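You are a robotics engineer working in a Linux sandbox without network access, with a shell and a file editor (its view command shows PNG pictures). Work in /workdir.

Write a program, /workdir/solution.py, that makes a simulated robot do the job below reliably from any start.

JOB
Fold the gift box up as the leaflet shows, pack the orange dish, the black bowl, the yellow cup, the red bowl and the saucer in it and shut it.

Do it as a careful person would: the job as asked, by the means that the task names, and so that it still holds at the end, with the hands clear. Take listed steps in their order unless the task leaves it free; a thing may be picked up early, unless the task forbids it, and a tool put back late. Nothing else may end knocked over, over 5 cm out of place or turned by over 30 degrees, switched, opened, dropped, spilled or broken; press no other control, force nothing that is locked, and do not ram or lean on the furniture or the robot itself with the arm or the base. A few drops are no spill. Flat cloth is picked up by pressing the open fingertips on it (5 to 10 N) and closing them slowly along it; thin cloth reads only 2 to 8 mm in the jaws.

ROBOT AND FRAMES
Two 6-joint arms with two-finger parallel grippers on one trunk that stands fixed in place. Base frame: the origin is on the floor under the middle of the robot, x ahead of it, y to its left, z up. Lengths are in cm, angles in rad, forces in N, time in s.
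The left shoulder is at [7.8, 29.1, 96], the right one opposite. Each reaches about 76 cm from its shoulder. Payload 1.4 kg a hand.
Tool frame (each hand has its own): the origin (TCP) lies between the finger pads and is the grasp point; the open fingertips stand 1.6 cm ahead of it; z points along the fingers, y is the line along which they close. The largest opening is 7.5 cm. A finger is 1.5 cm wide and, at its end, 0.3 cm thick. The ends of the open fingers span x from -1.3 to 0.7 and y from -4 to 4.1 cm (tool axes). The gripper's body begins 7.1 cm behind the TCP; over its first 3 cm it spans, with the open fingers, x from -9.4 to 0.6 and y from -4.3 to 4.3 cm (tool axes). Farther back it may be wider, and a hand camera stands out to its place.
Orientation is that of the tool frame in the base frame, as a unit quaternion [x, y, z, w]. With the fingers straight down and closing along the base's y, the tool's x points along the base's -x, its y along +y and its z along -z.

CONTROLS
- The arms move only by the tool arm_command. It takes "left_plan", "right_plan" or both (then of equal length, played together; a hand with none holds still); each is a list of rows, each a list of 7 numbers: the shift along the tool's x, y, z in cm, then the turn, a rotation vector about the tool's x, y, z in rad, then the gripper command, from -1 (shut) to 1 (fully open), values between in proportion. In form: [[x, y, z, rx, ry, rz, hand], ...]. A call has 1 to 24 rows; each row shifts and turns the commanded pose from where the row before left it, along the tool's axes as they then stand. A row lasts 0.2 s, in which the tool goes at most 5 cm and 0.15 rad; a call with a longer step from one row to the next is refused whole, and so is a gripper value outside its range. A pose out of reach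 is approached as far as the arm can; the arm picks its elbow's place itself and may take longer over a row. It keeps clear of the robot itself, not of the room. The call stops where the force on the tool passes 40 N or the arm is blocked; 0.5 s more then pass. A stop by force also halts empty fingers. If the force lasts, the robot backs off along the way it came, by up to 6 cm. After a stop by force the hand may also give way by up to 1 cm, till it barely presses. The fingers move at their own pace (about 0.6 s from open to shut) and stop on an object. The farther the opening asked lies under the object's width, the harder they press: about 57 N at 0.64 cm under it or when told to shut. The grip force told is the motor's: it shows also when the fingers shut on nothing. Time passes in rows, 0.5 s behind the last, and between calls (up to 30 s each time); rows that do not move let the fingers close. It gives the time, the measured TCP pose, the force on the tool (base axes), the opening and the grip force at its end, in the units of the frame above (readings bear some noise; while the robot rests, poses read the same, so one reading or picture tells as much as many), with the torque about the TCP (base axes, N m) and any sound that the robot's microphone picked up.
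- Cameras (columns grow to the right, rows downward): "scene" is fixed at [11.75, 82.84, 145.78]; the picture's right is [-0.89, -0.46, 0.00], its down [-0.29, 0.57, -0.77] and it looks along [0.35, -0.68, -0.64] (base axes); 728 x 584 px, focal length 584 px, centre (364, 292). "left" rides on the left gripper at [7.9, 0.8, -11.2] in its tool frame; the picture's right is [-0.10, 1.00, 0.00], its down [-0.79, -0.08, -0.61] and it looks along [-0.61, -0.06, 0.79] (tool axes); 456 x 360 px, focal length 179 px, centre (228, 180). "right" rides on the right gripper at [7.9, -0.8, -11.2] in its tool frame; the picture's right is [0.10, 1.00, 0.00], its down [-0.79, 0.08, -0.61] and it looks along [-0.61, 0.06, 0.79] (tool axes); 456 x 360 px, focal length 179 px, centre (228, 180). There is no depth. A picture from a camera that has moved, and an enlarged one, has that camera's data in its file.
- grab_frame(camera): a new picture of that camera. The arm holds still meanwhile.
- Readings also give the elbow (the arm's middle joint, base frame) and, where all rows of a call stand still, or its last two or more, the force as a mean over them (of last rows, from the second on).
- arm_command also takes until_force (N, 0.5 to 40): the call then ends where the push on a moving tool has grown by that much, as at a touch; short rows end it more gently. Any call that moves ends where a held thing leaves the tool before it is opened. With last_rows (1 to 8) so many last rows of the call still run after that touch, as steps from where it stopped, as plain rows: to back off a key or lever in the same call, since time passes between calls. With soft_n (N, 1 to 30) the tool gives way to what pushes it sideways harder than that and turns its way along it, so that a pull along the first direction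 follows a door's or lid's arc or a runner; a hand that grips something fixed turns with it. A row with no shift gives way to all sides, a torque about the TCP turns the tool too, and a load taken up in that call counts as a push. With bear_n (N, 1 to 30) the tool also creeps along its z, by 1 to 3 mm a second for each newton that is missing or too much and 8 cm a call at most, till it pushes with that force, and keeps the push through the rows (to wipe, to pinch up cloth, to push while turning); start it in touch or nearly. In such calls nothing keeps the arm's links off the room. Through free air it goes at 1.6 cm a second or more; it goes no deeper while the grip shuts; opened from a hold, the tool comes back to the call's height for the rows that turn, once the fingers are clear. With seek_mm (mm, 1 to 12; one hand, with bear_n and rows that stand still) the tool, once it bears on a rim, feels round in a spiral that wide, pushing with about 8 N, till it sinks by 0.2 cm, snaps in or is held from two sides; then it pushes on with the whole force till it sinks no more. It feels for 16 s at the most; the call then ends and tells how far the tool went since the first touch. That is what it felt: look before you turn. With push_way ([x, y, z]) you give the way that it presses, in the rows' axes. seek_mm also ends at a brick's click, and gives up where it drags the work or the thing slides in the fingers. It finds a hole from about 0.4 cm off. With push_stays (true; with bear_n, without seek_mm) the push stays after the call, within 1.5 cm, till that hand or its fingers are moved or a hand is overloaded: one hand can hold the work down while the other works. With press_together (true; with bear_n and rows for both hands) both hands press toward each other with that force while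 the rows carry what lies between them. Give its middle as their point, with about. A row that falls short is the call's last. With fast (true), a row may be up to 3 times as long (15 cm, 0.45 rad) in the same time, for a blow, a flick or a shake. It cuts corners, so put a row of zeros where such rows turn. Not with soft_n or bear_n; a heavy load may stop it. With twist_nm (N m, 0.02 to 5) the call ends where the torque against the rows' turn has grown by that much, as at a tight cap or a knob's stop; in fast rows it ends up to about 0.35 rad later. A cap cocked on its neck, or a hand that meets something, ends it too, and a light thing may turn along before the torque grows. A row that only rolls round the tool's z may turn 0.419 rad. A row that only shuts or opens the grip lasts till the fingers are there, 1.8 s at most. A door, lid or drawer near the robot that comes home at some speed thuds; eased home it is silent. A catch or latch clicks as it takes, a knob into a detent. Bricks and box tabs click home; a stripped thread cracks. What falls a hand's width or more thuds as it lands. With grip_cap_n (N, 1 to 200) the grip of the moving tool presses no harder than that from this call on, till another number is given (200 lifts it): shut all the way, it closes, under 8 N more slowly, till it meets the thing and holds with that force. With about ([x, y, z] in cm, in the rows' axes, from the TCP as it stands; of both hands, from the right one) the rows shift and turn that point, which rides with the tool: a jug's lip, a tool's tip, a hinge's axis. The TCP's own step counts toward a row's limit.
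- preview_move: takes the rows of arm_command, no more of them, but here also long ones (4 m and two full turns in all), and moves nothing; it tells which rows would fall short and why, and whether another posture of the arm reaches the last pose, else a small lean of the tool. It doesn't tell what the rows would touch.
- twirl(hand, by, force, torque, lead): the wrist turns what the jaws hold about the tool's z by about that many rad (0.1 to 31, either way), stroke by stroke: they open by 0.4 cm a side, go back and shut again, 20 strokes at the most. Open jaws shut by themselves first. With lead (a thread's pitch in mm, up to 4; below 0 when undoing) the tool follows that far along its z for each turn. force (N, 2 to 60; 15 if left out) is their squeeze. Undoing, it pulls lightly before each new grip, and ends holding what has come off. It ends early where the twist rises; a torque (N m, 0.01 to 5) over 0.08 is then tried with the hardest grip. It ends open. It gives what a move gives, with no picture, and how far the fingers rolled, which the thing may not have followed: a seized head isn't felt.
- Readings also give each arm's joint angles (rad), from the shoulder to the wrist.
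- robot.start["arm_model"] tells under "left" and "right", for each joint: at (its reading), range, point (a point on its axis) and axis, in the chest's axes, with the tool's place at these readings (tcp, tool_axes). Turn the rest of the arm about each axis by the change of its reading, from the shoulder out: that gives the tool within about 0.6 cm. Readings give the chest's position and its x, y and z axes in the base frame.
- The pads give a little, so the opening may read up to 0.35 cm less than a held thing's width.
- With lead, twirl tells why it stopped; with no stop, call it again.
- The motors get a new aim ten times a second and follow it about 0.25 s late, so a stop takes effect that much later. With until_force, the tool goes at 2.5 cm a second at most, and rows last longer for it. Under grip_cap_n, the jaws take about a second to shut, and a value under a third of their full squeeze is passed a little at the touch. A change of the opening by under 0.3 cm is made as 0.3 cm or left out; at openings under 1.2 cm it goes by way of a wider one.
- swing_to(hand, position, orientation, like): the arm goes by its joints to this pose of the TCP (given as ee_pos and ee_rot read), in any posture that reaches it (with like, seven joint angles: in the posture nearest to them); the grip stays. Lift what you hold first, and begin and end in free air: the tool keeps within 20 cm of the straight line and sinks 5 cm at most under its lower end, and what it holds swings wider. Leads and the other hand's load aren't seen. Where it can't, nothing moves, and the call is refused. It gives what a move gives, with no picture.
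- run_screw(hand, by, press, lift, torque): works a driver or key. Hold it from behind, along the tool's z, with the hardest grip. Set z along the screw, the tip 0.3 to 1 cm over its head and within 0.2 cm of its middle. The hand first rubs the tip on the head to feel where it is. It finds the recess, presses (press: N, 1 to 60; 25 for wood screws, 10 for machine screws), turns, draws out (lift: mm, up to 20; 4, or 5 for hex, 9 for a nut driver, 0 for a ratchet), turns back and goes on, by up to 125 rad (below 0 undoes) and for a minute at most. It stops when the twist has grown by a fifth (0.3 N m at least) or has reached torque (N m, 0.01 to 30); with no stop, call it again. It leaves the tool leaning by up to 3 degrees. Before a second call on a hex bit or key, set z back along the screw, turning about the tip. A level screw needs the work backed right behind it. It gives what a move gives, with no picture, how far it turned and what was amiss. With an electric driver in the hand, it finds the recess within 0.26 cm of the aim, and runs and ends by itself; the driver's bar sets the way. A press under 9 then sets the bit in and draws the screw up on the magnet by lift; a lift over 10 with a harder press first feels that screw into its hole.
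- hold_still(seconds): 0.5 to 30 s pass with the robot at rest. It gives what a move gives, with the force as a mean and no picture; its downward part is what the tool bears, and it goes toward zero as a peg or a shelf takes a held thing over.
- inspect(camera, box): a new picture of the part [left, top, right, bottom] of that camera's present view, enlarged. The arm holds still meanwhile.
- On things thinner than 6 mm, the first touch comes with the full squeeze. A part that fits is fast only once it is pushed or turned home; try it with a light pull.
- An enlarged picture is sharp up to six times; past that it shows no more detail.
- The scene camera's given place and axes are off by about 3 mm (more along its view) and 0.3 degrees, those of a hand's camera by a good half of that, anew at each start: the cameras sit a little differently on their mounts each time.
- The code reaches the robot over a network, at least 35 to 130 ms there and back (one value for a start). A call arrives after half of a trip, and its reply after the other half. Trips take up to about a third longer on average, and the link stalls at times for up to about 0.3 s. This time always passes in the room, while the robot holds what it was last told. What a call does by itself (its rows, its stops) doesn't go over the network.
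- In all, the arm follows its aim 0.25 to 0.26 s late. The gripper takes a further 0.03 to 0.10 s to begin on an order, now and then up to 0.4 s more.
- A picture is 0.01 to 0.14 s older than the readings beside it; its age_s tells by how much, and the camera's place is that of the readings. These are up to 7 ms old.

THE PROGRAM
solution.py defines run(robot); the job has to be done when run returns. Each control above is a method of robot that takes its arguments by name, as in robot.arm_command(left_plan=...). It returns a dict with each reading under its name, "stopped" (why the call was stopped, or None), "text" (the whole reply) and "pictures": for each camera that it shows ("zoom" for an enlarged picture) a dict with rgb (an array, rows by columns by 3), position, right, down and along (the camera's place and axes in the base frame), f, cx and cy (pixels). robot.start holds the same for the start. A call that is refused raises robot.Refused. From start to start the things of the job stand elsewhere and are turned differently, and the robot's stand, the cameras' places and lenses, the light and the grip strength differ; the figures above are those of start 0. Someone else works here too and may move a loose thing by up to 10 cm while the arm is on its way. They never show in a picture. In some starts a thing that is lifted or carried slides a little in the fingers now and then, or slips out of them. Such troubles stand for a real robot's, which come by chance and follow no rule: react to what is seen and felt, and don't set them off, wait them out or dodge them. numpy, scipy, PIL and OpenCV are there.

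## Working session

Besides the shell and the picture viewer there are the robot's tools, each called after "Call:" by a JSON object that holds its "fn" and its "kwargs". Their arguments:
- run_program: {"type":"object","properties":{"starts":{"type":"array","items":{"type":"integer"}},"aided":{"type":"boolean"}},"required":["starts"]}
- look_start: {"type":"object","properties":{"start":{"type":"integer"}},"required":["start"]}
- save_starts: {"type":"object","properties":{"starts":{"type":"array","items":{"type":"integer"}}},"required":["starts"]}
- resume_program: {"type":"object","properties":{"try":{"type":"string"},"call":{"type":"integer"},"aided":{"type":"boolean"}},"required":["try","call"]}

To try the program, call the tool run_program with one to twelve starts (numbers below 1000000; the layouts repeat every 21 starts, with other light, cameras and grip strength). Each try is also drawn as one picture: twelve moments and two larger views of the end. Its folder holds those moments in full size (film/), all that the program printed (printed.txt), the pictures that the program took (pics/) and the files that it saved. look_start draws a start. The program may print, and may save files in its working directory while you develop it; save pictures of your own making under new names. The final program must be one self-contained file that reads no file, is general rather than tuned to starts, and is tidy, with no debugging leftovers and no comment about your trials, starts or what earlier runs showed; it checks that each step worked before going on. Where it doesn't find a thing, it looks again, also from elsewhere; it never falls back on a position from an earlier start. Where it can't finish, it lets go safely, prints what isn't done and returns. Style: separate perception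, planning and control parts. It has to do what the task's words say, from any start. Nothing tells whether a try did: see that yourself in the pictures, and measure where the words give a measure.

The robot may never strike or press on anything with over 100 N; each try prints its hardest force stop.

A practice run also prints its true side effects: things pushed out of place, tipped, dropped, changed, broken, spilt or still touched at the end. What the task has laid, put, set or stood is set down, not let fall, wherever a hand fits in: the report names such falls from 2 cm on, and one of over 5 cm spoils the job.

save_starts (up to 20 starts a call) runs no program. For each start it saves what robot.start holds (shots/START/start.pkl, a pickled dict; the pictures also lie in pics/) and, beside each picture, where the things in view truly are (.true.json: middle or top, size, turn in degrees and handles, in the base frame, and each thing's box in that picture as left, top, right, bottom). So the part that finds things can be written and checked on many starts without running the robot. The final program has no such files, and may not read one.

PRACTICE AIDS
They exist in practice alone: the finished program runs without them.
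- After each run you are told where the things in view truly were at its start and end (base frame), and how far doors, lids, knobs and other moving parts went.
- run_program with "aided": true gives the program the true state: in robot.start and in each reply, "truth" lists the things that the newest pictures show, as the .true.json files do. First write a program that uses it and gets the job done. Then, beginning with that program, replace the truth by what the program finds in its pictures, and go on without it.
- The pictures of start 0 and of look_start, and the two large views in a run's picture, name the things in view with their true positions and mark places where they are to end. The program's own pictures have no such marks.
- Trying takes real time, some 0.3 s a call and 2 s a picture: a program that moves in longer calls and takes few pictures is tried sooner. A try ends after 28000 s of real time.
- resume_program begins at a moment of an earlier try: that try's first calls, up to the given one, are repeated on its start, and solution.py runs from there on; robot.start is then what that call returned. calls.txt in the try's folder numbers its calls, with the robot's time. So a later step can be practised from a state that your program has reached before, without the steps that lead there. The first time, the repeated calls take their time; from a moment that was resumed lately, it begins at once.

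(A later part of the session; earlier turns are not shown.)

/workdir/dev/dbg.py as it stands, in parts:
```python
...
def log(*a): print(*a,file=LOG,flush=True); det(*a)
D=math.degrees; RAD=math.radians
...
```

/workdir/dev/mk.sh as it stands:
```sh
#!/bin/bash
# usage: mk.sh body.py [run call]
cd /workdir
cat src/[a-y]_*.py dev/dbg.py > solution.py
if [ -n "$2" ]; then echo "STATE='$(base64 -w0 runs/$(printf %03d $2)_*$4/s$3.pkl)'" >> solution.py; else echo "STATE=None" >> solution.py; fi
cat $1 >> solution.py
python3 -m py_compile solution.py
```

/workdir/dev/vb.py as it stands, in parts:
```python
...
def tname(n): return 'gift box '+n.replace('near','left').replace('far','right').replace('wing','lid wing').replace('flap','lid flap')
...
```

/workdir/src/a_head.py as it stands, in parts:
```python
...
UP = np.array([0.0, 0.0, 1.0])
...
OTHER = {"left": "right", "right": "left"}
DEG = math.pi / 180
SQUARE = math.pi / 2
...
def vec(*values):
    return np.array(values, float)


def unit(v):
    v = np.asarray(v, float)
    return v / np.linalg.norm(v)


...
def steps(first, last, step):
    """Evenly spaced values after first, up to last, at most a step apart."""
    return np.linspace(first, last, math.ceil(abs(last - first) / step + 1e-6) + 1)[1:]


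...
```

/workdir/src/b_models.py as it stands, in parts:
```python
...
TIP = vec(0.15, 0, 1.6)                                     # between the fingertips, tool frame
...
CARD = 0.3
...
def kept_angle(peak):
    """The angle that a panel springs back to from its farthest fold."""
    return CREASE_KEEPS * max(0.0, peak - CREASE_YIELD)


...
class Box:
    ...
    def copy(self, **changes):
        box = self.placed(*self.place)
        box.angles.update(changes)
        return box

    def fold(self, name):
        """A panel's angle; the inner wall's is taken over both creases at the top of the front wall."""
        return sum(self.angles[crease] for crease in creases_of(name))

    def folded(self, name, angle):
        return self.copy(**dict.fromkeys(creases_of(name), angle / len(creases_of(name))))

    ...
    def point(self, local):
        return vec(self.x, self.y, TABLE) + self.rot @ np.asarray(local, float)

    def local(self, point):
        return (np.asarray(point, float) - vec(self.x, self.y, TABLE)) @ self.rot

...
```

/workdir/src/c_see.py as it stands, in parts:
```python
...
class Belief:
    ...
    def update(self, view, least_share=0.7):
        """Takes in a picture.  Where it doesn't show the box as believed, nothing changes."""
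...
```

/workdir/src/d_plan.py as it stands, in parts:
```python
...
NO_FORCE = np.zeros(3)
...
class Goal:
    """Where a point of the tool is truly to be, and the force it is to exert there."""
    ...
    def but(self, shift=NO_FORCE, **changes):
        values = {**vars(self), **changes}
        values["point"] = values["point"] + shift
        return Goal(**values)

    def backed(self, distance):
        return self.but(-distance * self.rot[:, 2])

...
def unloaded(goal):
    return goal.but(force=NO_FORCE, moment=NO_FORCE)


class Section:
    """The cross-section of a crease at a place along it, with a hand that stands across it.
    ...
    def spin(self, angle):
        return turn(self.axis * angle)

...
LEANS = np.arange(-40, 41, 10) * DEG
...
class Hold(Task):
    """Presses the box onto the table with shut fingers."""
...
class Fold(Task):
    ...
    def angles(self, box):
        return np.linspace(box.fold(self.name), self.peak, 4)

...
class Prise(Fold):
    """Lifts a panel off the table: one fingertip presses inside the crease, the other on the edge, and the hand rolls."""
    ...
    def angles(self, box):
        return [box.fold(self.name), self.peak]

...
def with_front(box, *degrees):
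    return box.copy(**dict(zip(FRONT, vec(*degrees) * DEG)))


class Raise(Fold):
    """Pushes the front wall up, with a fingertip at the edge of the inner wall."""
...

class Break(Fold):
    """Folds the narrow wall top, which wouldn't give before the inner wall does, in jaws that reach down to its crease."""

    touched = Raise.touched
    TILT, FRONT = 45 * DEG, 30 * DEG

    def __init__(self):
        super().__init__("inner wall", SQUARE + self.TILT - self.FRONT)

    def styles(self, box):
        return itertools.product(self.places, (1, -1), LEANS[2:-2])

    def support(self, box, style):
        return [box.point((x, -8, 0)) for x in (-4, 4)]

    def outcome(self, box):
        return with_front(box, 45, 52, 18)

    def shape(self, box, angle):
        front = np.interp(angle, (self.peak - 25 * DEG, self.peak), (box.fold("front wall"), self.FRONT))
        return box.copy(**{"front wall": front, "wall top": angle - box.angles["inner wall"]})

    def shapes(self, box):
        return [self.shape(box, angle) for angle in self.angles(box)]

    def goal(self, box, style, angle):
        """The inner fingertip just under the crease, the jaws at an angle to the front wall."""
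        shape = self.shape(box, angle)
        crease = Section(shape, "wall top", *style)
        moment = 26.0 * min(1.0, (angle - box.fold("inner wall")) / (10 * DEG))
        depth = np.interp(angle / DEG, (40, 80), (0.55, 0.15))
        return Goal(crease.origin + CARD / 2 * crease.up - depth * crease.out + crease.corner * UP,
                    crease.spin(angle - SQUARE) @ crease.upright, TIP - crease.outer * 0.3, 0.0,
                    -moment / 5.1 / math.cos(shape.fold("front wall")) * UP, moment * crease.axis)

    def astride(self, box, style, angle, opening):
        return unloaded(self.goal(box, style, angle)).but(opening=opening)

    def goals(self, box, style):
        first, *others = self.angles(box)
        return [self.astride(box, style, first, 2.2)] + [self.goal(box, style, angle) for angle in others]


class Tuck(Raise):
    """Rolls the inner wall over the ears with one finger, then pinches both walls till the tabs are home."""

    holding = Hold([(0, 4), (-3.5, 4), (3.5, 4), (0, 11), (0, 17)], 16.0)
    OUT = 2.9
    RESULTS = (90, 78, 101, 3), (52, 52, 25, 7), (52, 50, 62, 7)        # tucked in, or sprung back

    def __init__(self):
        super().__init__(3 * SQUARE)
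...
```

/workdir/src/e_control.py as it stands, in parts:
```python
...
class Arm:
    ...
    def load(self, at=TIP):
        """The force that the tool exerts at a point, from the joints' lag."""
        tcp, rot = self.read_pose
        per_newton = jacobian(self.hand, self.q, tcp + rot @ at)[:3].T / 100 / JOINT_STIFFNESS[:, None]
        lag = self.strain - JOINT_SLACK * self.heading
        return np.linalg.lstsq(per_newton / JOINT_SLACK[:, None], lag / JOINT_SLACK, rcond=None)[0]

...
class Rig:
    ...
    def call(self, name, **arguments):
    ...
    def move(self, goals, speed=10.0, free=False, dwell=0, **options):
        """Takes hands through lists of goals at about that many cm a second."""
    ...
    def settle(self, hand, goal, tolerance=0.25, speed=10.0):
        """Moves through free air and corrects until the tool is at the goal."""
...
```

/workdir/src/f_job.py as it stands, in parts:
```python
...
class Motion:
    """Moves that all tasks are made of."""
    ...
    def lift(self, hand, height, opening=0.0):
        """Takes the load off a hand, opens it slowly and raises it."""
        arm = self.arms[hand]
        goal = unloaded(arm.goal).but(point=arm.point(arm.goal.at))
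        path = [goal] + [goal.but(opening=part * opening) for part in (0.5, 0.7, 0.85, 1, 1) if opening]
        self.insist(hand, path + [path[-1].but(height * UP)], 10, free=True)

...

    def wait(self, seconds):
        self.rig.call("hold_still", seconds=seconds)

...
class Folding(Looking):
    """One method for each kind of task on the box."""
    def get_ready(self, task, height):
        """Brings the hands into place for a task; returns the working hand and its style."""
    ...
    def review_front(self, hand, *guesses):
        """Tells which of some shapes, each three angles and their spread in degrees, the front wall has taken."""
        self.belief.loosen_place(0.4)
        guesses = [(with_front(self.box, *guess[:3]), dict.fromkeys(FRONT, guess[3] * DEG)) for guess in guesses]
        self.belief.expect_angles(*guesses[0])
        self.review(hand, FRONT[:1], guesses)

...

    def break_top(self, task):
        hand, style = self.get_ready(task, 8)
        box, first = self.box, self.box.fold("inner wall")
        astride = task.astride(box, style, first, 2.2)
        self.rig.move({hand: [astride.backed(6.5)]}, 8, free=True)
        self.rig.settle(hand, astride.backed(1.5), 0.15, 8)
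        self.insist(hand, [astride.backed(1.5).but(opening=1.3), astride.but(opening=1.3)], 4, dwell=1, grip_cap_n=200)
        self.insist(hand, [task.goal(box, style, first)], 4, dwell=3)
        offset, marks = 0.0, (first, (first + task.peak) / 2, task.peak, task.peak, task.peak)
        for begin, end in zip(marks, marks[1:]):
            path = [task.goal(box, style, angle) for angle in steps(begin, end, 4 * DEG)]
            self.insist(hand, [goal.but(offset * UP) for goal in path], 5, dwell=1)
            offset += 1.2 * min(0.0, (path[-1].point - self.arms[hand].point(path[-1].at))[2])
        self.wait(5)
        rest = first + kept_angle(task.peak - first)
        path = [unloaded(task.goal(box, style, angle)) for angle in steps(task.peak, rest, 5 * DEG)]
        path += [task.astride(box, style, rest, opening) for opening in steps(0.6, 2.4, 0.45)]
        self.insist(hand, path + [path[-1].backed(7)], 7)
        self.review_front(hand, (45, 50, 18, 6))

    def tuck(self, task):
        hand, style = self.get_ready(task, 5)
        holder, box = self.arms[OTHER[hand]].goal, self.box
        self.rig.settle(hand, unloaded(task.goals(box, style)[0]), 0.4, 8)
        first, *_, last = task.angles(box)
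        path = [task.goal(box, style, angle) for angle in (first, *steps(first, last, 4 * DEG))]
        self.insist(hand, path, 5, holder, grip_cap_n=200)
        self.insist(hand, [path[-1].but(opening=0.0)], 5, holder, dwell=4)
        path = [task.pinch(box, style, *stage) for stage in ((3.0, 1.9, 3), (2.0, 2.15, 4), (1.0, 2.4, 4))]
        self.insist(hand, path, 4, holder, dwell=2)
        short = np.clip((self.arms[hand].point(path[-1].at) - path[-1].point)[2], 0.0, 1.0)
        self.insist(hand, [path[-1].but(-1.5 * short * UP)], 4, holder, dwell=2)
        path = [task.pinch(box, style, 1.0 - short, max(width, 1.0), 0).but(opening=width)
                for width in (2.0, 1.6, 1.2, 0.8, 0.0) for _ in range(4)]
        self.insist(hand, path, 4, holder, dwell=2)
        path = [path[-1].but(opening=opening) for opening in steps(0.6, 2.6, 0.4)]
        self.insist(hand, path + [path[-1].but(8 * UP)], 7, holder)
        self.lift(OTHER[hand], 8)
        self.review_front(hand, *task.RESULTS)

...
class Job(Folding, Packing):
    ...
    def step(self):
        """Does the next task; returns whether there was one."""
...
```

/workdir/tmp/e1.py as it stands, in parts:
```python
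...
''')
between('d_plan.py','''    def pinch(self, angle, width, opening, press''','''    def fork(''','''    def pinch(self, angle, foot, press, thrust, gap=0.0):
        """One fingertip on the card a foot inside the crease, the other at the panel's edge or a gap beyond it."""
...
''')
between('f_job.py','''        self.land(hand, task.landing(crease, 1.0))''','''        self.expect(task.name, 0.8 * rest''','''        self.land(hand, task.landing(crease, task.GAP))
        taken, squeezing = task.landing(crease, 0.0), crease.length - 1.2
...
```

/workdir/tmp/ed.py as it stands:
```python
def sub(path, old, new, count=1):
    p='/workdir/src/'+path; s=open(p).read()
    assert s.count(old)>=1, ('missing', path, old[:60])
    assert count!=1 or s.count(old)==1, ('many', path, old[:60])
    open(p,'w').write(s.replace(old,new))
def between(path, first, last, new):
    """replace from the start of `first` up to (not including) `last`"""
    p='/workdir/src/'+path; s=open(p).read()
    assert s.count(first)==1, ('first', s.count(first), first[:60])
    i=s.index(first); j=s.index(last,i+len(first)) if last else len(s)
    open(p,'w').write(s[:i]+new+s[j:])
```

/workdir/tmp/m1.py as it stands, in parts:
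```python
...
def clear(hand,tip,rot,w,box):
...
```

```bash
cd /workdir && for s in 0 14 8 12 3 5 6 18; do echo "== $s"; awk '/^## [0-9]+ Break/{c++; p=(c==1)} /^## /&&!/Break/{p=0} p' runs/076_*start$s/detail.txt | grep -v look | cut -c1-125 | sed 's/  */ /g; s/\[ /[/g; s/\. / /g; s/\.\]/]/g' | sed -n '1,8p'; grep -m1 Break runs/076_*start$s/log.txt | cut -c1-120; done
```

```text
== 0
## 297 Break iw r(1.5,1.0,0.3) None
 305 r at [-1.6 -11.8 3.4] goal [-1.5 -11.8 3.6] drot [-0 0 0] F [-0 -0 1] o 1.3 0.1 0.5 0.01 W4
 306 r at [-1 -11.5 4.2] goal [-1.5 -11.8 3.6] drot [1 -1 0] F [1 1 -4] o 0.26 57.5 0.7 0.03 W2
 307 r at [-0.9 -9.5 5 ] goal [-1.5 -12 3.8] drot [5 -1 1] F [1 -4 -10] o 0.26 57.0 5.3 0.16 W12
 308 r at [-1 -12.5 3.1] goal [-1.5 -12.9 1.5] drot [0 -0 1] F [1 -1 -7] o 0.23 57.2 4.4 0.06 W12
 309 r at [-0.9 -12.6 3.1] goal [-1.5 -12.9 1.3] drot [0 -0 1] F [1 -1 -7] o 0.23 57.2 5.0 0.07 W13
 310 r at [-1 -12.6 3.1] goal [-1.5 -12.9 1.1] drot [0 -0 1] F [1 -1 -7] o 0.23 56.9 5.2 0.07 W14
 312 r at [-4.1 -9.2 9.6] goal [-3.9 -9.3 9.8] drot [-0 0 0] F [0 -0 1] o 2.42 0.1 1.2 0.02 W5
297 Break iw r(1.5,1.0,0.3) 39s 46,4,8(e1.0) fw 46/46 wt 52±4/59 iw 19±5/9 ffe 92/84  
== 14
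## 341 Break iw r(1.5,1.0,0.2) None
 349 r at [-1.6 -11.9 3.6] goal [-1.5 -11.7 3.6] drot [-0 0 -0] F [0 0 0] o 1.3 0.0 0.5 0.01 W2
 350 r at [-1.6 -11.4 3.9] goal [-1.5 -11.7 3.6] drot [1 0 0] F [0 -0 -1] o 0.24 52.0 1.4 0.05 W1
 351 r at [-1.5 -12.1 3.5] goal [-1.5 -11.9 3.8] drot [0 0 -0] F [-0 -0 -4] o 0.26 52.0 1.4 0.01 W9
 352 r at [-1.4 -12.1 3.2] goal [-1.5 -12.9 2.8] drot [2 0 0] F [1 -2 -6] o 0.29 52.2 2.3 0.03 W10
 353 r at [-1.3 -12.2 3 ] goal [-1.5 -12.9 2.4] drot [2 -0 0] F [1 -1 -6] o 0.29 52.1 2.9 0.04 W12
 354 r at [-1.4 -12.5 2.8] goal [-1.5 -12.9 2.2] drot [1 0 0] F [1 -1 -5] o 0.29 51.8 2.6 0.03 W11
 356 r at [-3 -8.9 9.7] goal [-2.7 -8.8 10 ] drot [-0 1 -0] F [0 0 2] o 2.4 0.0 1.4 0.04 W3
341 Break iw r(1.5,1.0,0.2) 35s 38,-3,2(e0.3) fw 42/46 wt 49±4/51 iw 18±4/19  
== 8
## 242 Break iw r(1.5,1.0,0.3) None
 250 r at [-1.7 -11.9 3.7] goal [-1.5 -11.7 3.7] drot [-0 0 -0] F [0 0 -1] o 1.3 0.1 0.6 0.01 W4
 251 r at [-1.4 -11.4 4.1] goal [-1.5 -11.7 3.7] drot [1 0 0] F [1 1 -4] o 0.27 49.8 0.7 0.02 W5
 252 r at [-1.6 -12.1 3.3] goal [-1.5 -11.9 3.9] drot [0 1 -0] F [-1 -0 -3] o 0.24 50.3 2.1 0.06 W7
 253 r at [-1.7 -12.2 3 ] goal [-1.5 -12.9 2.9] drot [2 1 -0] F [1 -1 -4] o 0.22 50.0 2.5 0.03 W9
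 254 r at [-1.7 -12.2 3 ] goal [-1.5 -12.9 2.8] drot [2 1 -0] F [1 -1 -4] o 0.22 50.0 2.8 0.04 W8
 255 r at [-1.7 -12.2 3 ] goal [-1.5 -12.9 2.8] drot [2 1 -0] F [1 -1 -4] o 0.22 50.2 2.9 0.04 W10
 257 r at [-3.9 -9.2 9.8] goal [-3.9 -9 9.8] drot [-0 0 0] F [0 0 -0] o 2.37 0.0 0.9 0.02 W3
242 Break iw r(1.5,1.0,0.3) 38s 40,4,-2(e0.3) fw 43/46 wt 55±4/55 iw 23±5/15  
== 12
## 274 Break iw r(1.5,1.0,0.2) None
 281 r at [-2 -12 3.2] goal [-1.5 -11.9 3.5] drot [0 1 -0] F [0 0 -0] o 1.29 0.0 0.2 0.01 W3
 282 r at [-1.9 -11.5 3.8] goal [-1.5 -11.9 3.5] drot [2 1 0] F [1 -0 -3] o 0.27 49.8 1.0 0.05 W1
 283 r at [-1.7 -11.9 3.7] goal [-1.5 -12.1 3.6] drot [1 1 -1] F [1 -2 -6] o 0.34 49.6 1.7 0.05 W11
 284 r at [-1.7 -12.7 2.8] goal [-1.5 -12.9 2.8] drot [1 1 -0] F [1 -1 -5] o 0.23 49.9 1.6 0.02 W9
 285 r at [-1.8 -12.7 2.7] goal [-1.5 -12.9 2.8] drot [1 1 -0] F [1 -1 -5] o 0.23 50.0 1.1 0.05 W6
 286 r at [-1.8 -12.7 2.7] goal [-1.5 -12.9 2.8] drot [1 1 -0] F [1 -1 -5] o 0.23 49.9 1.1 0.05 W4
 288 r at [-3.2 -9.8 9.9] goal [-2.7 -9.3 10 ] drot [-0 1 -0] F [1 1 2] o 2.39 0.0 0.9 0.02 W4
274 Break iw r(1.5,1.0,0.2) 36s 38,-8,3(e0.1) fw 42/44 wt 55±4/59 iw 22±5/10  
== 3
## 305 Break iw r(1.5,1.0,0.3) None
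 313 r at [-2 -11.7 3.3] goal [-1.5 -11.7 3.7] drot [0 1 0] F [0 -0 -0] o 1.29 0.0 0.5 0.01 W5
 314 r at [-1 -10.9 4.6] goal [-1.5 -11.7 3.7] drot [2 -0 0] F [2 1 -7] o 0.27 55.3 0.4 0.03 W2
 315 r at [-0.9 -8.9 5.1] goal [-1.5 -11.9 3.9] drot [7 -1 1] F [1 -4 -7] o 0.27 55.3 5.2 0.17 W14
 316 r at [-0.3 -11.4 5.2] goal [-1.5 -12.9 1.5] drot [-0 -3 3] F [2 -5 -14] o 0.34 54.7 6.3 0.11 W19
 317 r at [-0.4 -11.6 5.3] goal [-1.5 -12.9 -1.2] drot [-3 -3 4] F [4 -6 -18] o 0.38 54.6 9.2 0.15 W27
 318 r at [0 -12.4 5.3] goal [-1.5 -12.9 -4.1] drot [-10 -4 7] F [5 -7 -24] o 0.38 55.0 11.4 0.25 W32
 320 r at [-4.2 -9.4 9.6] goal [-3.9 -9 9.8] drot [-1 1 0] F [0 1 1] o 2.36 0.1 1.1 0.03 W3
305 Break iw r(1.5,1.0,0.3) 43s 44,0,-5(e0.1) fw 51/54 wt 41±4/35 iw 8±4/11 ffe 92/84  
== 5
## 304 Break iw r(1.5,1.0,0.2) None
 309 bigsag r [45 7 -3 -11 -17 48]
 310 bigsag r [41 7 -7 -16 -22 43]
 311 bigsag r [41 2 1 -16 -23 42]
 312 r at [-1.2 -11.8 3.8] goal [-1.5 -11.8 3.5] drot [-0 -1 0] F [-0 0 -1] o 1.3 0.2 2.1 0.04 W2
 313 r at [-1.4 -11.7 3.7] goal [-1.5 -11.8 3.5] drot [0 -0 -0] F [-0 -0 0] o 0.21 50.2 2.1 0.05 W2
 314 r at [-1.8 -12.3 2.5] goal [-1.5 -12 3.7] drot [-1 -1 -0] F [-1 1 4] o 0.21 50.1 2.3 0.04 W5
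 315 r at [-2.1 -12.4 1.7] goal [-1.5 -12.9 2.8] drot [2 -1 -0] F [0 1 0] o 0.21 49.9 2.3 0.02 W6
304 Break iw r(1.5,1.0,0.2) 38s 35,0,10(e0.2) fw 32/36 wt 47±4/2 iw 17±4/60 ffe 92/84  
== 6
## 400 Break iw r(1.5,1.0,0.3) None
 408 r at [-1.5 -11.7 3.6] goal [-1.5 -11.7 3.7] drot [0 0 0] F [-0 -0 -0] o 1.33 1.4 0.7 0.00 W5
 409 r at [-1.2 -11 4.2] goal [-1.5 -11.7 3.7] drot [1 -1 1] F [0 -1 -1] o 0.29 22.0 0.4 0.03 W4
 410 r at [-1.1 -9.6 3.9] goal [-1.5 -11.9 3.9] drot [4 -1 2] F [0 -4 -7] o 0.26 20.9 4.5 0.14 W9
 411 r at [-1.4 -10.9 3.5] goal [-1.5 -12.9 2.9] drot [3 -1 2] F [1 -4 -7] o 0.26 20.2 4.0 0.08 W11
 412 r at [-1.3 -10.8 3.5] goal [-1.5 -12.9 2.2] drot [3 -1 2] F [2 -4 -8] o 0.25 20.9 5.0 0.09 W15
 413 r at [-1.3 -10.9 3.5] goal [-1.5 -12.9 1.5] drot [3 -1 2] F [2 -4 -8] o 0.26 20.6 5.5 0.07 W17
 415 r at [-4.1 -9.1 9.4] goal [-3.9 -9.1 9.8] drot [-1 0 0] F [0 -0 -1] o 2.4 0.0 0.8 0.03 W5
400 Break iw r(1.5,1.0,0.3) 36s 44,2,3(e0.4) fw 40/21 wt 49±4/2 iw 18±5/70 ffe 91/84  nofit[416]
== 18
## 313 Break iw r(1.5,1.0,0.3) None
 320 r at [-1.6 -11.7 4 ] goal [-1.5 -11.7 3.7] drot [0 0 0] F [1 0 -1] o 1.34 1.4 0.5 0.01 W5
 321 r at [-1.4 -11.5 4.1] goal [-1.5 -11.7 3.7] drot [1 -0 0] F [1 0 -2] o 0.42 9.2 0.6 0.02 W6
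 322 r at [-1.2 -9.7 4.2] goal [-1.5 -11.9 3.9] drot [5 -1 1] F [0 -3 -6] o 0.48 12.7 3.7 0.13 W10
 323 r at [-1.4 -11.6 2.7] goal [-1.5 -12.9 2.5] drot [4 -1 -0] F [1 -1 -3] o 0.19 56.8 2.6 0.06 W8
 324 r at [-1.3 -11.6 2.7] goal [-1.5 -12.9 2.5] drot [4 -1 0] F [0 -1 -4] o 0.19 56.5 2.7 0.06 W9
 325 r at [-1.3 -11.6 2.7] goal [-1.5 -12.9 2.5] drot [3 -0 -0] F [1 -2 -4] o 0.19 56.7 2.7 0.05 W9
 327 r at [-4.1 -9.4 9.9] goal [-3.9 -9 9.8] drot [-1 0 0] F [-0 1 1] o 2.4 0.0 1.2 0.03 W4
313 Break iw r(1.5,1.0,0.3) 35s 42,6,3(e0.3) fw 21/22 wt 50±4/4 iw 19±4/70  
```

```bash
cd /workdir && cat tmp/x9.py tmp/ed.py; cat dev/c.py; ls runs | tail -12
```

```text
def trial(job,task,hand,style,inner,cap,press,thrust,share,hook):
    arm=job.arms[hand]; crease=task.section(job.box,style); L=crease.span
    def pose(angle,foot,width,opening,thrust,share=0):
        point=crease.origin-foot*crease.out+(CARD/2+crease.corner)*crease.up
        edge=crease.on_panel(angle,width-foot,-CARD/2-hook)-point
        roll=math.atan2(edge@crease.up,edge@crease.out)
        force=-press*UP-thrust*crease.out
        moment=(crease_moment(task.name,angle,0)-share*press*width)*crease.axis
        return Goal(point,crease.spin(roll)@crease.upright,TIP-crease.outer*width/2,opening,force,moment)
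    if inner is None:
        job.land(hand, task.landing(crease, 1.0))
        path = [task.landing(crease, gap) for gap in (0.75, 0.5, 0.25, 0.0)]
        job.insist(hand, path + [path[-1].but(opening=crease.span - 0.75)], 4, dwell=3, grip_cap_n=200)
        first=task.rolled(crease, crease.rest); error = arm.point(first.at) - first.point
        s0=f'{arm.squeeze:.0f}/{arm.opening-L:.1f}'
        path=[task.rolled(crease, a).but(error) for a in steps(0,14*DEG,1.5*DEG)]
        job.insist(hand,path,4,grip_cap_n=cap)
    else:
        w=L+inner+0.8
        job.land(hand,pose(0,inner,w,w,0,share))
        w=L+inner
        job.insist(hand,[pose(0,inner,w,0.0,thrust,share)],4,dwell=5,grip_cap_n=cap)
        s0=f'{arm.squeeze:.0f}/{arm.opening-L:.1f}'
        w=arm.opening+0.15; foot=w-L
        first=pose(0,foot,w,0.0,thrust); error=(arm.point(first.at)-first.point)*vec(1,1,0)
        path=[pose(0,foot,w,0.0,thrust,share/2).but(error)]+[pose(a,foot,w,0.0,thrust).but(error) for a in steps(0,14*DEG,1.5*DEG)]
        job.insist(hand,path,4,grip_cap_n=cap)
    job.rig.call('grab_frame',camera=hand); a=job.rig.robot.fresh.get(tname(task.name),{}).get('now',-99)
    s=f'{s0}>{arm.squeeze:.0f}/{arm.opening-L:.1f}={a:.0f}'
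    w=arm.opening
    job.insist(hand,[g.but(opening=w+.1,force=-8*UP) for g in path[::-3]]+[unloaded(path[0]).but(opening=w+.7),unloaded(path[0]).but(3*UP,opening=w+1.2)],6,grip_cap_n=200)
    return s
V=[(None,16,19,4,.33,0),(None,10,19,4,.33,0),(1.0,10,20,2,.25,0),(1.0,13,22,3,.25,0),(1.0,7.5,20,2,.25,0),(1.0,10,20,5,.25,0),(1.0,10,20,0,.25,0),(1.0,13,22,3,.12,0)]
def main(job):
    n=0
    for name in ['near wing','inner wall','far wing','near side','flap']:
        task=Prise(name,job.box)
        if job.planner.choose(task,job.box)==math.inf or n==3: continue
        n+=1
        hand,style=job.get_ready(task,4); out=[]
        for v in V:
          try: s=trial(job,task,hand,style,*v)
          except Setback as e:
            s='stop'; job.let_go_of_all(); job.get_ready(task,4)
          out.append(s)
          job.belief.loosen_place(.4); job.belief.expect(name,0,2*DEG); job.review(hand,[])
        log(short(name),hand[0],np.round(style,1),' '.join(out))
def upto(job,stop):
    while True:
        try:
            if isinstance(next_task(job.box,job.planner.attempts),stop) or not job.step(): return
        except Setback as e:
            log('  ! outer',e); job.doubts=list(job.doubts or [])
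prise_test=main
def main(job):
    b=job.box
    if abs(b.x-47)<1.5 and b.y>5 or abs(b.x-40)<1.5 and abs(b.y+2)<2: prise_test(job)
    else:
        while not job.belief.locked:
            try: job.step()
            except Setback as e: log('  ! outer',e); job.doubts=list(job.doubts or [])
            if job.planner.attempts['tuck the inner wall']>1: break
def sub(path, old, new, count=1):
    p='/workdir/src/'+path; s=open(p).read()
    assert s.count(old)>=1, ('missing', path, old[:60])
    assert count!=1 or s.count(old)==1, ('many', path, old[:60])
    open(p,'w').write(s.replace(old,new))
def between(path, first, last, new):
    """replace from the start of `first` up to (not including) `last`"""
    p='/workdir/src/'+path; s=open(p).read()
    assert s.count(first)==1, ('first', s.count(first), first[:60])
    i=s.index(first); j=s.index(last,i+len(first)) if last else len(s)
    open(p,'w').write(s[:i]+new+s[j:])
import sys,re,glob
run=int(sys.argv[1]); 
for s in sys.argv[2:] or sorted((d.split('start')[1] for d in glob.glob(f'runs/{run:03d}_*')),key=int):
    out=[]
    for l in open(f'runs/{run:03d}_start{s}/log.txt'):
        m=re.match(r'(\d+) ([A-Z]\w+) (\w+) ([lr])\S* \d+s (.*)',l)
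        if m:
            n,k,name,h,rest=m.groups()
            def tv(x):
                q=re.search(r'\b'+x+r' (-?\d+)(?:±\d+)?(?:/(-?\d+))?',rest)
                if not q: return '?'
                return '~'+q[1] if q[2] is None else q[2] if abs(int(q[1])-int(q[2]))<=7 else f'{q[2]}(b{q[1]})'
            if k in('Drag','Slide'): out.append('D')
            elif k in('Park','Draw','Pack'): out.append(k[:3]+name[0]+('!' if 'None' in rest else ''))
            elif k in('Raise','Break','Tuck','Seat'): out.append(f"@{n}{k[:2]}:{tv('fw')},{tv('wt')},{tv('iw')}")
            elif k in('Lift','Push','Shut'): out.append(f"@{n}{k[:2]}:{tv('bw')},{tv('lid')}")
            else: out.append(f"{k[0]}{name}{tv(name)}".replace('Sn','n').replace('Sf','f'))
        elif 'STOP' in l: out.append('[STOP%s %s]'%(l.split()[0],'blk' if 'block' in l else 'F'))
        elif l.strip().startswith('!'): out.append('['+l.strip()[2:].split(': ')[-1][:40]+']')
        elif 'TXT' in l: out.append('['+l.split('TXT')[1].strip()[:24].replace('heard: ','')+']')
        elif l.startswith('end') or l.startswith('Failed') or 'Error' in l or 'Failed:' in l: out.append('|'+l.strip()[:70])
    print(s+':',' '.join(out)); print()
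075_start10
075_start11
075_start2
075_start4
076_start0
076_start12
076_start14
076_start18
076_start3
076_start5
076_start6
076_start8
```

```bash
cd /workdir && cp -r src src_bak5 && cat > tmp/e3.py <<'EOF'
from ed import *
between('d_plan.py','class Break(Fold):','class Tuck(Raise):','''class Break(Fold):
    """Folds the narrow wall top, which wouldn't give before the inner wall does, in jaws that reach beyond its crease."""

    holding = Hold([(0, 5), (0, 11), (-4, 17), (4, 17), (0, 24)], 14.0)
    touched = Raise.touched
    TILT, FRONT = 40 * DEG, 25 * DEG
    DEPTH, MOMENT = 0.9, 35.0

    def __init__(self):
        super().__init__("inner wall", SQUARE + self.TILT - self.FRONT)

    def styles(self, box):
        return itertools.product(self.places, (1, -1), LEANS[2:-2])

    def support(self, box, style):
        return [box.point((x, -8, 0)) for x in (-4, 4)]

    def outcome(self, box):
        return with_front(box, 42, 52, 18)

    def shape(self, box, angle):
        front = np.interp(angle, (box.fold("inner wall"), self.peak - 40 * DEG), (box.fold("front wall"), self.FRONT))
        return box.copy(**{"front wall": front, "wall top": angle - box.angles["inner wall"]})

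    def shapes(self, box):
        return [self.shape(box, angle) for angle in self.angles(box)]

    def goal(self, box, style, angle):
        """The inner fingertip under the crease, the jaws at an angle to the front wall, which they hold back."""
        crease = Section(self.shape(box, angle), "wall top", *style)
        moment = self.MOMENT * min(1.0, (angle - box.fold("inner wall")) / (10 * DEG))
        depth = np.interp(angle / DEG, (50, 80), (self.DEPTH, 0.15))
        return Goal(crease.origin + CARD / 2 * crease.up - depth * crease.out + crease.corner * UP,
                    crease.spin(angle - SQUARE) @ crease.upright, TIP - crease.outer * 0.3, 0.0,
                    -moment / 5.1 * crease.up, moment * crease.axis)

    def astride(self, box, style, angle, opening):
        return unloaded(self.goal(box, style, angle)).but(opening=opening)

    def goals(self, box, style):
        first, *others = self.angles(box)
        return [self.astride(box, style, first, 2.2)] + [self.goal(box, style, angle) for angle in others]


''')
between('f_job.py','    def break_top(self, task):','    def tuck(self, task):','''    def break_top(self, task):
        hand, style = self.get_ready(task, 8)
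        holder, box, first = self.arms[OTHER[hand]].goal, self.box, self.box.fold("inner wall")
        astride = task.astride(box, style, first, 2.2)
        self.rig.move({hand: [astride.backed(6.5)]}, 8, free=True)
        self.rig.settle(hand, astride.backed(1.5), 0.15, 8)
        self.insist(hand, [astride.backed(1.5).but(opening=1.7), astride.but(opening=1.7)], 4, dwell=1, grip_cap_n=200)
        self.clench(hand, task.goal(box, style, first))
        offset, marks = np.zeros(3), (*np.linspace(first, task.peak, 4), task.peak, task.peak)
        for begin, end in zip(marks, marks[1:]):
            path = [task.goal(box, style, angle) for angle in steps(begin, end, 4 * DEG)]
            self.insist(hand, [goal.but(offset) for goal in path], 5, holder, dwell=1)
            back = unit(path[-1].force)
            offset = offset + back * np.clip((path[-1].point - self.arms[hand].point(path[-1].at)) @ back, -1.0, 2.0)
        self.wait(5)
        rest = first + kept_angle(task.peak - first)
        box = with_front(box, 40, 0, 0).folded("inner wall", rest)
        path = [task.goal(self.box, style, angle).but(force=NO_FORCE, moment=NO_FORCE) for angle in steps(task.peak, rest, 5 * DEG)]
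        path += [task.astride(box, style, rest, opening) for opening in steps(0.0, 2.4, 0.45)]
        self.insist(hand, path + [path[-1].backed(7)], 7, holder)
        self.lift(OTHER[hand], 8)
        self.review_front(hand, (42, 50, 18, 6))

''')
sub('f_job.py','''    def wait(self, seconds):''','''    def clench(self, hand, goal):
        """Shuts the jaws with their full squeeze; they may stall where they were in touch before."""
        arm = self.arms[hand]
        for _ in range(3):
            self.insist(hand, [goal.but(opening=0.0)], 4, dwell=4, grip_cap_n=200)
            if arm.squeeze > 35:
                break
            self.insist(hand, [goal.but(opening=arm.opening + 1.4)], 4, dwell=3)

    def wait(self, seconds):''')
EOF
cd tmp && python3 e3.py && cd .. && cat > tmp/lay.py <<'EOF'
LAY=[(51,4,8),(47,8,-1),(40,-2,-11),(51,-5,6),(45,-2,-14),(30,-4,22),(50,-12,6),(48,-10,-12),(48,4,33),(44,-7,12),(40,-16,5),(52,-9,19),(29,-5,-2),(47,-9,11),(48,-16,-15),(49,-5,7),(42,-15,-4),(50,-9,-16),(52,3,25),(45,-2,-13),(47,-17,-2)]
def layout(job):
    b=job.box; return int(np.argmin([np.linalg.norm((vec(*l)-vec(b.x,b.y,D(b.yaw)))*vec(1,1,.5)) for l in LAY]))
def drive(job,until):
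    while not until():
        try:
            if not job.step(): return
        except Setback as e: log('  ! outer',e); job.doubts=list(job.doubts or [])
EOF
cat > tmp/x10.py <<'EOF'
def next_task(box,attempts):
    if box.fold('front wall')<30*DEG and box.fold('inner wall')<45*DEG:
        return Prise('inner wall',box) if box.fold('inner wall')<9*DEG else Raise()
    if box.fold('inner wall')<45*DEG: return Break()
_ins=Motion.insist
def insist(self,hand,path,speed,against=None,**k):
    r=_ins(self,hand,path,speed,against,**k)
    if PEEK and hand==PEEK[0] and (k.get('dwell')==4 or against and k.get('dwell')==1):
        f={}
        for c in('scene',hand,OTHER[hand]):
            if not all(tname(n) in f for n in FRONT): self.rig.call('grab_frame',camera=c); f.update(self.rig.robot.fresh)
        a=self.arms[hand]; b=self.box; p=b.local(a.point(a.goal.at))
        PEEK.append(','.join(f"{f[tname(n)]['now']:.0f}" if tname(n) in f else '?' for n in FRONT)+f" r{math.hypot(p[1]+8.67,p[2]-.15):.1f} o{a.opening:.2f} F{np.linalg.norm(a.load(a.goal.at)):.0f}"+(f" S{a.squeeze:.0f}" if a.squeeze<45 else '')+(f" tilt{f['gift box']['tilt']}" if f.get('gift box',{}).get('tilt',0)>2 else ''))
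    return r
Motion.insist=insist
PEEK=[]
_bt=Folding.break_top
def bt(self,task):
    PEEK[:]=[task.way.hand]
    try: _bt(self,task)
    finally: log(f'  depth {Break.DEPTH:.1f}:',' | '.join(PEEK[1:])); PEEK.clear(); Break.DEPTH-=0.4
Job.SKILLS[Break]=bt
def main(job):
    Break.DEPTH=[0.5,0.9,1.3,1.7][layout(job)%4]
    drive(job,lambda:job.planner.attempts['break the inner wall']>=3)
EOF
cat tmp/lay.py tmp/x10.py > tmp/body.py && dev/mk.sh tmp/body.py
```

```text
(no output)
```

Call:
{"fn": "run_program", "kwargs": {"starts": [0,1,2,3,4,5,6,7,9,10,11,12], "aided": true}}

```text
start 0: the program ran to its end; ended at 191 s after 92 calls; force stops 0; side effects: none; picture: runs/077_start0/film.png
truly, at the start (base frame, cm): gift box middle [51.2, 4.3, 74.1], turned 8.0 degrees; orange dish middle [56.5, -29.2, 74.9], turned -166.0 degrees; gift box inside top [51.2, 4.5, 74.3], turned 8.0 degrees; black bowl middle [36.7, -19.3, 75.0], turned -70.0 degrees; yellow cup middle [68.0, -25.7, 75.1], turned -158.0 degrees; red bowl middle [47.4, 53.7, 75.0], turned -51.0 degrees; saucer middle [54.1, 42.8, 74.8], turned 88.0 degrees; gift box left back ear middle [39.1, 13.9, 74.1], turned to 0.0 degrees (shut 90.0, open 0.0); gift box left lid wing middle [38.6, 25.0, 74.1], turned to 0.0 degrees (shut 90.0, open 0.0); gift box left side middle [40.6, 2.9, 74.1], turned to -0.0 degrees (shut 90.0, open 0.0); gift box back wall middle [49.7, 15.4, 74.1], turned to -0.0 degrees (shut 90.0, open 0.0); gift box lid middle [48.2, 26.0, 74.1], turned to 0.0 degrees (shut 90.0, open 0.0); gift box left front ear middle [42.1, -8.3, 74.1], turned to -0.0 degrees (shut 90.0, open 0.0); gift box lid flap middle [46.9, 36.2, 74.1], turned to 0.0 degrees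 (shut 90.0, open 0.0); gift box right back ear middle [60.3, 16.8, 74.1], turned to 0.0 degrees (shut 90.0, open 0.0); gift box right lid wing middle [57.8, 27.7, 74.1], turned to 0.0 degrees (shut 90.0, open 0.0)
truly, at the end (base frame, cm): gift box middle [49.7, -0.5, 74.2], turned 17.0 degrees; orange dish middle [56.5, -29.2, 74.9], turned -166.0 degrees; gift box inside top [49.6, -0.3, 74.3], turned 17.0 degrees; black bowl middle [36.7, -19.3, 75.0], turned -70.0 degrees; yellow cup middle [68.0, -25.7, 75.1], turned -158.0 degrees; red bowl middle [47.4, 53.7, 75.0], turned -51.0 degrees; saucer middle [54.1, 42.8, 74.8], turned 88.0 degrees; gift box lid flap middle [40.4, 30.3, 74.2], turned to 0.3 degrees (shut 90.0, open 0.0); gift box left lid wing middle [34.0, 18.0, 74.2], turned to 0.2 degrees (shut 90.0, open 0.0); gift box lid middle [43.4, 20.5, 74.1], turned to 0.1 degrees (shut 90.0, open 0.0); gift box right lid wing middle [52.5, 23.6, 74.2], turned to 0.2 degrees (shut 90.0, open 0.0); gift box left front ear middle [42.7, -14.3, 74.2], turned to 0.1 degrees (shut 90.0, open 0.0)
truly, parts that move: gift box left back ear turns from 90 (shut) to 0 (open) degrees: 0 at the start, 0 to 0.2 on the way, 0.2 at the end; gift box left lid wing turns from 90 (shut) to 0 (open) degrees: 0 at the start, 0 to 0.2 on the way, 0.2 at the end; gift box left side turns from 90 (shut) to 0 (open) degrees: -0 at the start, -0 to 0.2 on the way, 0.2 at the end; gift box back wall turns from 90 (shut) to 0 (open) degrees: -0 at the start, -0.2 to 0.1 on the way, -0.1 at the end; gift box lid turns from 90 (shut) to 0 (open) degrees: 0 at the start, 0 to 0.1 on the way, 0.1 at the end; gift box left front ear turns from 90 (shut) to 0 (open) degrees: -0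 at the start, -0 to 0.1 on the way, 0.1 at the end; gift box lid flap turns from 90 (shut) to 0 (open) degrees: 0 at the start, 0 to 0.4 on the way, 0.3 at the end; gift box right back ear turns from 90 (shut) to 0 (open) degrees: 0 at the start, 0 to 0.2 on the way, 0.2 at the end

start 1: the program ran to its end; ended at 159 s after 69 calls; force stops 0; side effects: none; picture: runs/077_start1/film.png
truly, at the start (base frame, cm): gift box middle [46.9, 8.1, 74.1], turned -1.0 degrees; orange dish middle [35.5, -24.7, 74.9], turned -146.0 degrees; gift box inside top [46.9, 8.3, 74.3], turned -1.0 degrees; black bowl middle [45.4, -35.2, 75.0], turned -136.0 degrees; yellow cup middle [57.2, -22.0, 75.1], turned -6.0 degrees; red bowl middle [43.4, 53.2, 75.0], turned -4.0 degrees; saucer middle [29.4, 41.1, 74.8], turned 9.0 degrees; gift box left back ear middle [36.4, 19.5, 74.1], turned to 0.0 degrees (shut 90.0, open 0.0); gift box left side middle [36.2, 8.4, 74.1], turned to -0.0 degrees (shut 90.0, open 0.0); gift box left lid wing middle [37.7, 30.6, 74.1], turned to 0.0 degrees (shut 90.0, open 0.0); gift box back wall middle [47.1, 19.4, 74.1], turned to -0.0 degrees (shut 90.0, open 0.0); gift box left front ear middle [35.9, -2.9, 74.1], turned to -0.0 degrees (shut 90.0, open 0.0); gift box lid middle [47.4, 30.1, 74.1], turned to 0.0 degrees (shut 90.0, open 0.0); gift box front wall middle [46.6, -3.1, 74.1], turned to -0.0 degrees (shut 90.0, open 0.0); gift box wall top middle [46.6, -6.0, 74.1], turned to -0.0 degrees (shut 90.0, open 0.0); gift box right back ear middle [57.8, 19.1, 74.1], turned to 0.0 degrees (shut 90.0, open 0.0)
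truly, at the end (base frame, cm): gift box middle [44.6, 1.2, 74.2], turned 7.0 degrees; orange dish middle [35.5, -24.7, 74.9], turned -146.0 degrees; gift box inside top [44.6, 1.4, 74.3], turned 7.0 degrees; black bowl middle [45.4, -35.2, 75.0], turned -136.0 degrees; yellow cup middle [57.2, -22.0, 75.1], turned -6.0 degrees; saucer middle [29.4, 41.1, 74.8], turned 9.0 degrees; gift box lid flap middle [40.9, 33.1, 74.2], turned to 0.6 degrees (shut 90.0, open 0.0); gift box left lid wing middle [32.4, 22.2, 74.2], turned to 0.4 degrees (shut 90.0, open 0.0); gift box lid middle [42.1, 23.0, 74.1], turned to 0.1 degrees (shut 90.0, open 0.0); gift box right lid wing middle [51.7, 24.4, 74.2], turned to 0.3 degrees (shut 90.0, open 0.0); gift box left front ear middle [35.3, -11.2, 74.2], turned to 0.1 degrees (shut 90.0, open 0.0); gift box inner wall middle [46.1, -11.0, 80.4], turned to 8.6 degrees (shut 90.0, open 0.0); gift box left back ear middle [32.7, 11.1, 74.2], turned to 0.1 degrees (shut 90.0, open 0.0); gift box wall top middle [46.1, -11.4, 77.6], turned to 53.1 degrees (shut 90.0, open 0.0); gift box back wall middle [43.3, 12.3, 74.2], turned to -0.1 degrees (shut 90.0, open 0.0)
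truly, parts that move: gift box left back ear turns from 90 (shut) to 0 (open) degrees: 0 at the start, 0 to 0.1 on the way, 0.1 at the end; gift box left side turns from 90 (shut) to 0 (open) degrees: -0 at the start, -0 to 0.1 on the way, 0.1 at the end; gift box left lid wing turns from 90 (shut) to 0 (open) degrees: 0 at the start, 0 to 0.4 on the way, 0.4 at the end; gift box back wall turns from 90 (shut) to 0 (open) degrees: -0 at the start, -0.1 to 0.1 on the way, -0.1 at the end; gift box left front ear turns from 90 (shut) to 0 (open) degrees: -0 at the start, -0 to 0.1 on the way, 0.1 at the end; gift box lid turns from 90 (shut) to 0 (open) degrees: 0 at the start, -0.1 to 0.1 on the way, 0.1 at the end; gift box front wall turns from 90 (shut) to 0 (open) degrees: -0 at the start, -0.2 to 86.6 on the way, 37.5 at the end; gift box wall top turns from 90 (shut) to 0 (open) degrees: -0 at the start, -0 to 98.7 on the way, 53.1 at the end

start 2: the program ran to its end; ended at 143 s after 63 calls; force stops 0; side effects: none; picture: runs/077_start2/film.png
truly, at the start (base frame, cm): gift box middle [39.8, -2.5, 74.1], turned -11.0 degrees; orange dish middle [46.9, -36.1, 74.9], turned -170.0 degrees; gift box inside top [39.8, -2.3, 74.3], turned -11.0 degrees; black bowl middle [63.8, -36.8, 75.0], turned 124.0 degrees; yellow cup middle [27.1, -25.5, 75.1], turned 179.0 degrees; red bowl middle [28.5, 29.6, 75.0], turned -149.0 degrees; saucer middle [35.8, 41.3, 74.8], turned -178.0 degrees; gift box left front ear middle [27.2, -11.5, 74.1], turned to -0.0 degrees (shut 90.0, open 0.0); gift box wall top middle [37.1, -16.3, 74.1], turned to -0.0 degrees (shut 90.0, open 0.0); gift box inner wall middle [36.6, -19.1, 74.1], turned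 to -0.0 degrees (shut 90.0, open 0.0); gift box front wall middle [37.7, -13.5, 74.1], turned to -0.0 degrees (shut 90.0, open 0.0); gift box left back ear middle [31.4, 10.6, 74.1], turned to 0.0 degrees (shut 90.0, open 0.0); gift box left side middle [29.3, -0.4, 74.1], turned to -0.0 degrees (shut 90.0, open 0.0); gift box back wall middle [42.0, 8.6, 74.1], turned to -0.0 degrees (shut 90.0, open 0.0); gift box left lid wing middle [34.6, 21.2, 74.1], turned to 0.0 degrees (shut 90.0, open 0.0); gift box right front ear middle [48.2, -15.5, 74.1], turned to -0.0 degrees (shut 90.0, open 0.0)
truly, at the end (base frame, cm): gift box middle [39.8, -2.8, 74.2], turned -11.0 degrees; orange dish middle [46.9, -36.1, 74.9], turned -170.0 degrees; gift box inside top [39.8, -2.6, 74.3], turned -11.0 degrees; black bowl middle [63.8, -36.8, 75.0], turned 124.0 degrees; yellow cup middle [27.1, -25.5, 75.1], turned 179.0 degrees; red bowl middle [28.5, 29.6, 75.0], turned -149.0 degrees; saucer middle [35.8, 41.3, 74.8], turned -178.0 degrees; gift box lid flap middle [45.9, 28.8, 74.2], turned to 0.0 degrees (shut 90.0, open 0.0); gift box left lid wing middle [34.5, 20.9, 74.2], turned to 0.2 degrees (shut 90.0, open 0.0); gift box inner wall middle [37.2, -16.1, 78.6], turned to 75.6 degrees (shut 90.0, open 0.0); gift box wall top middle [37.2, -16.3, 76.0], turned to 5.9 degrees (shut 90.0, open 0.0); gift box lid middle [44.0, 18.8, 74.1], turned to 0.0 degrees (shut 90.0, open 0.0); gift box front wall middle [37.7, -13.6, 75.0], turned to 19.2 degrees (shut 90.0, open 0.0); gift box left front ear middle [27.2, -11.8, 74.2], turned to 0.0 degrees (shut 90.0, open 0.0); gift box left back ear middle [31.4, 10.2, 74.2], turned to 0.2 degrees (shut 90.0, open 0.0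); gift box right front ear middle [48.2, -15.8, 74.2], turned to 0.0 degrees (shut 90.0, open 0.0)
truly, parts that move: gift box left front ear turns from 90 (shut) to 0 (open) degrees: -0 at the start, -0 to -0 on the way, 0 at the end; gift box wall top turns from 90 (shut) to 0 (open) degrees: -0 at the start, -0 to 16.5 on the way, 5.9 at the end; gift box inner wall turns from 90 (shut) to 0 (open) degrees: -0 at the start, -0 to 127.9 on the way, 75.6 at the end; gift box front wall turns from 90 (shut) to 0 (open) degrees: -0 at the start, -0.3 to 75.6 on the way, 19.2 at the end; gift box left back ear turns from 90 (shut) to 0 (open) degrees: 0 at the start, 0 to 0.2 on the way, 0.2 at the end; gift box left side turns from 90 (shut) to 0 (open) degrees: -0 at the start, -0 to 0.1 on the way, 0.1 at the end; gift box back wall turns from 90 (shut) to 0 (open) degrees: -0 at the start, -0.2 to 0.1 on the way, -0 at the end; gift box left lid wing turns from 90 (shut) to 0 (open) degrees: 0 at the start, 0 to 0.2 on the way, 0.2 at the end

start 3: the program ran to its end; ended at 130 s after 56 calls; force stops 0; side effects: none; picture: runs/077_start3/film.png
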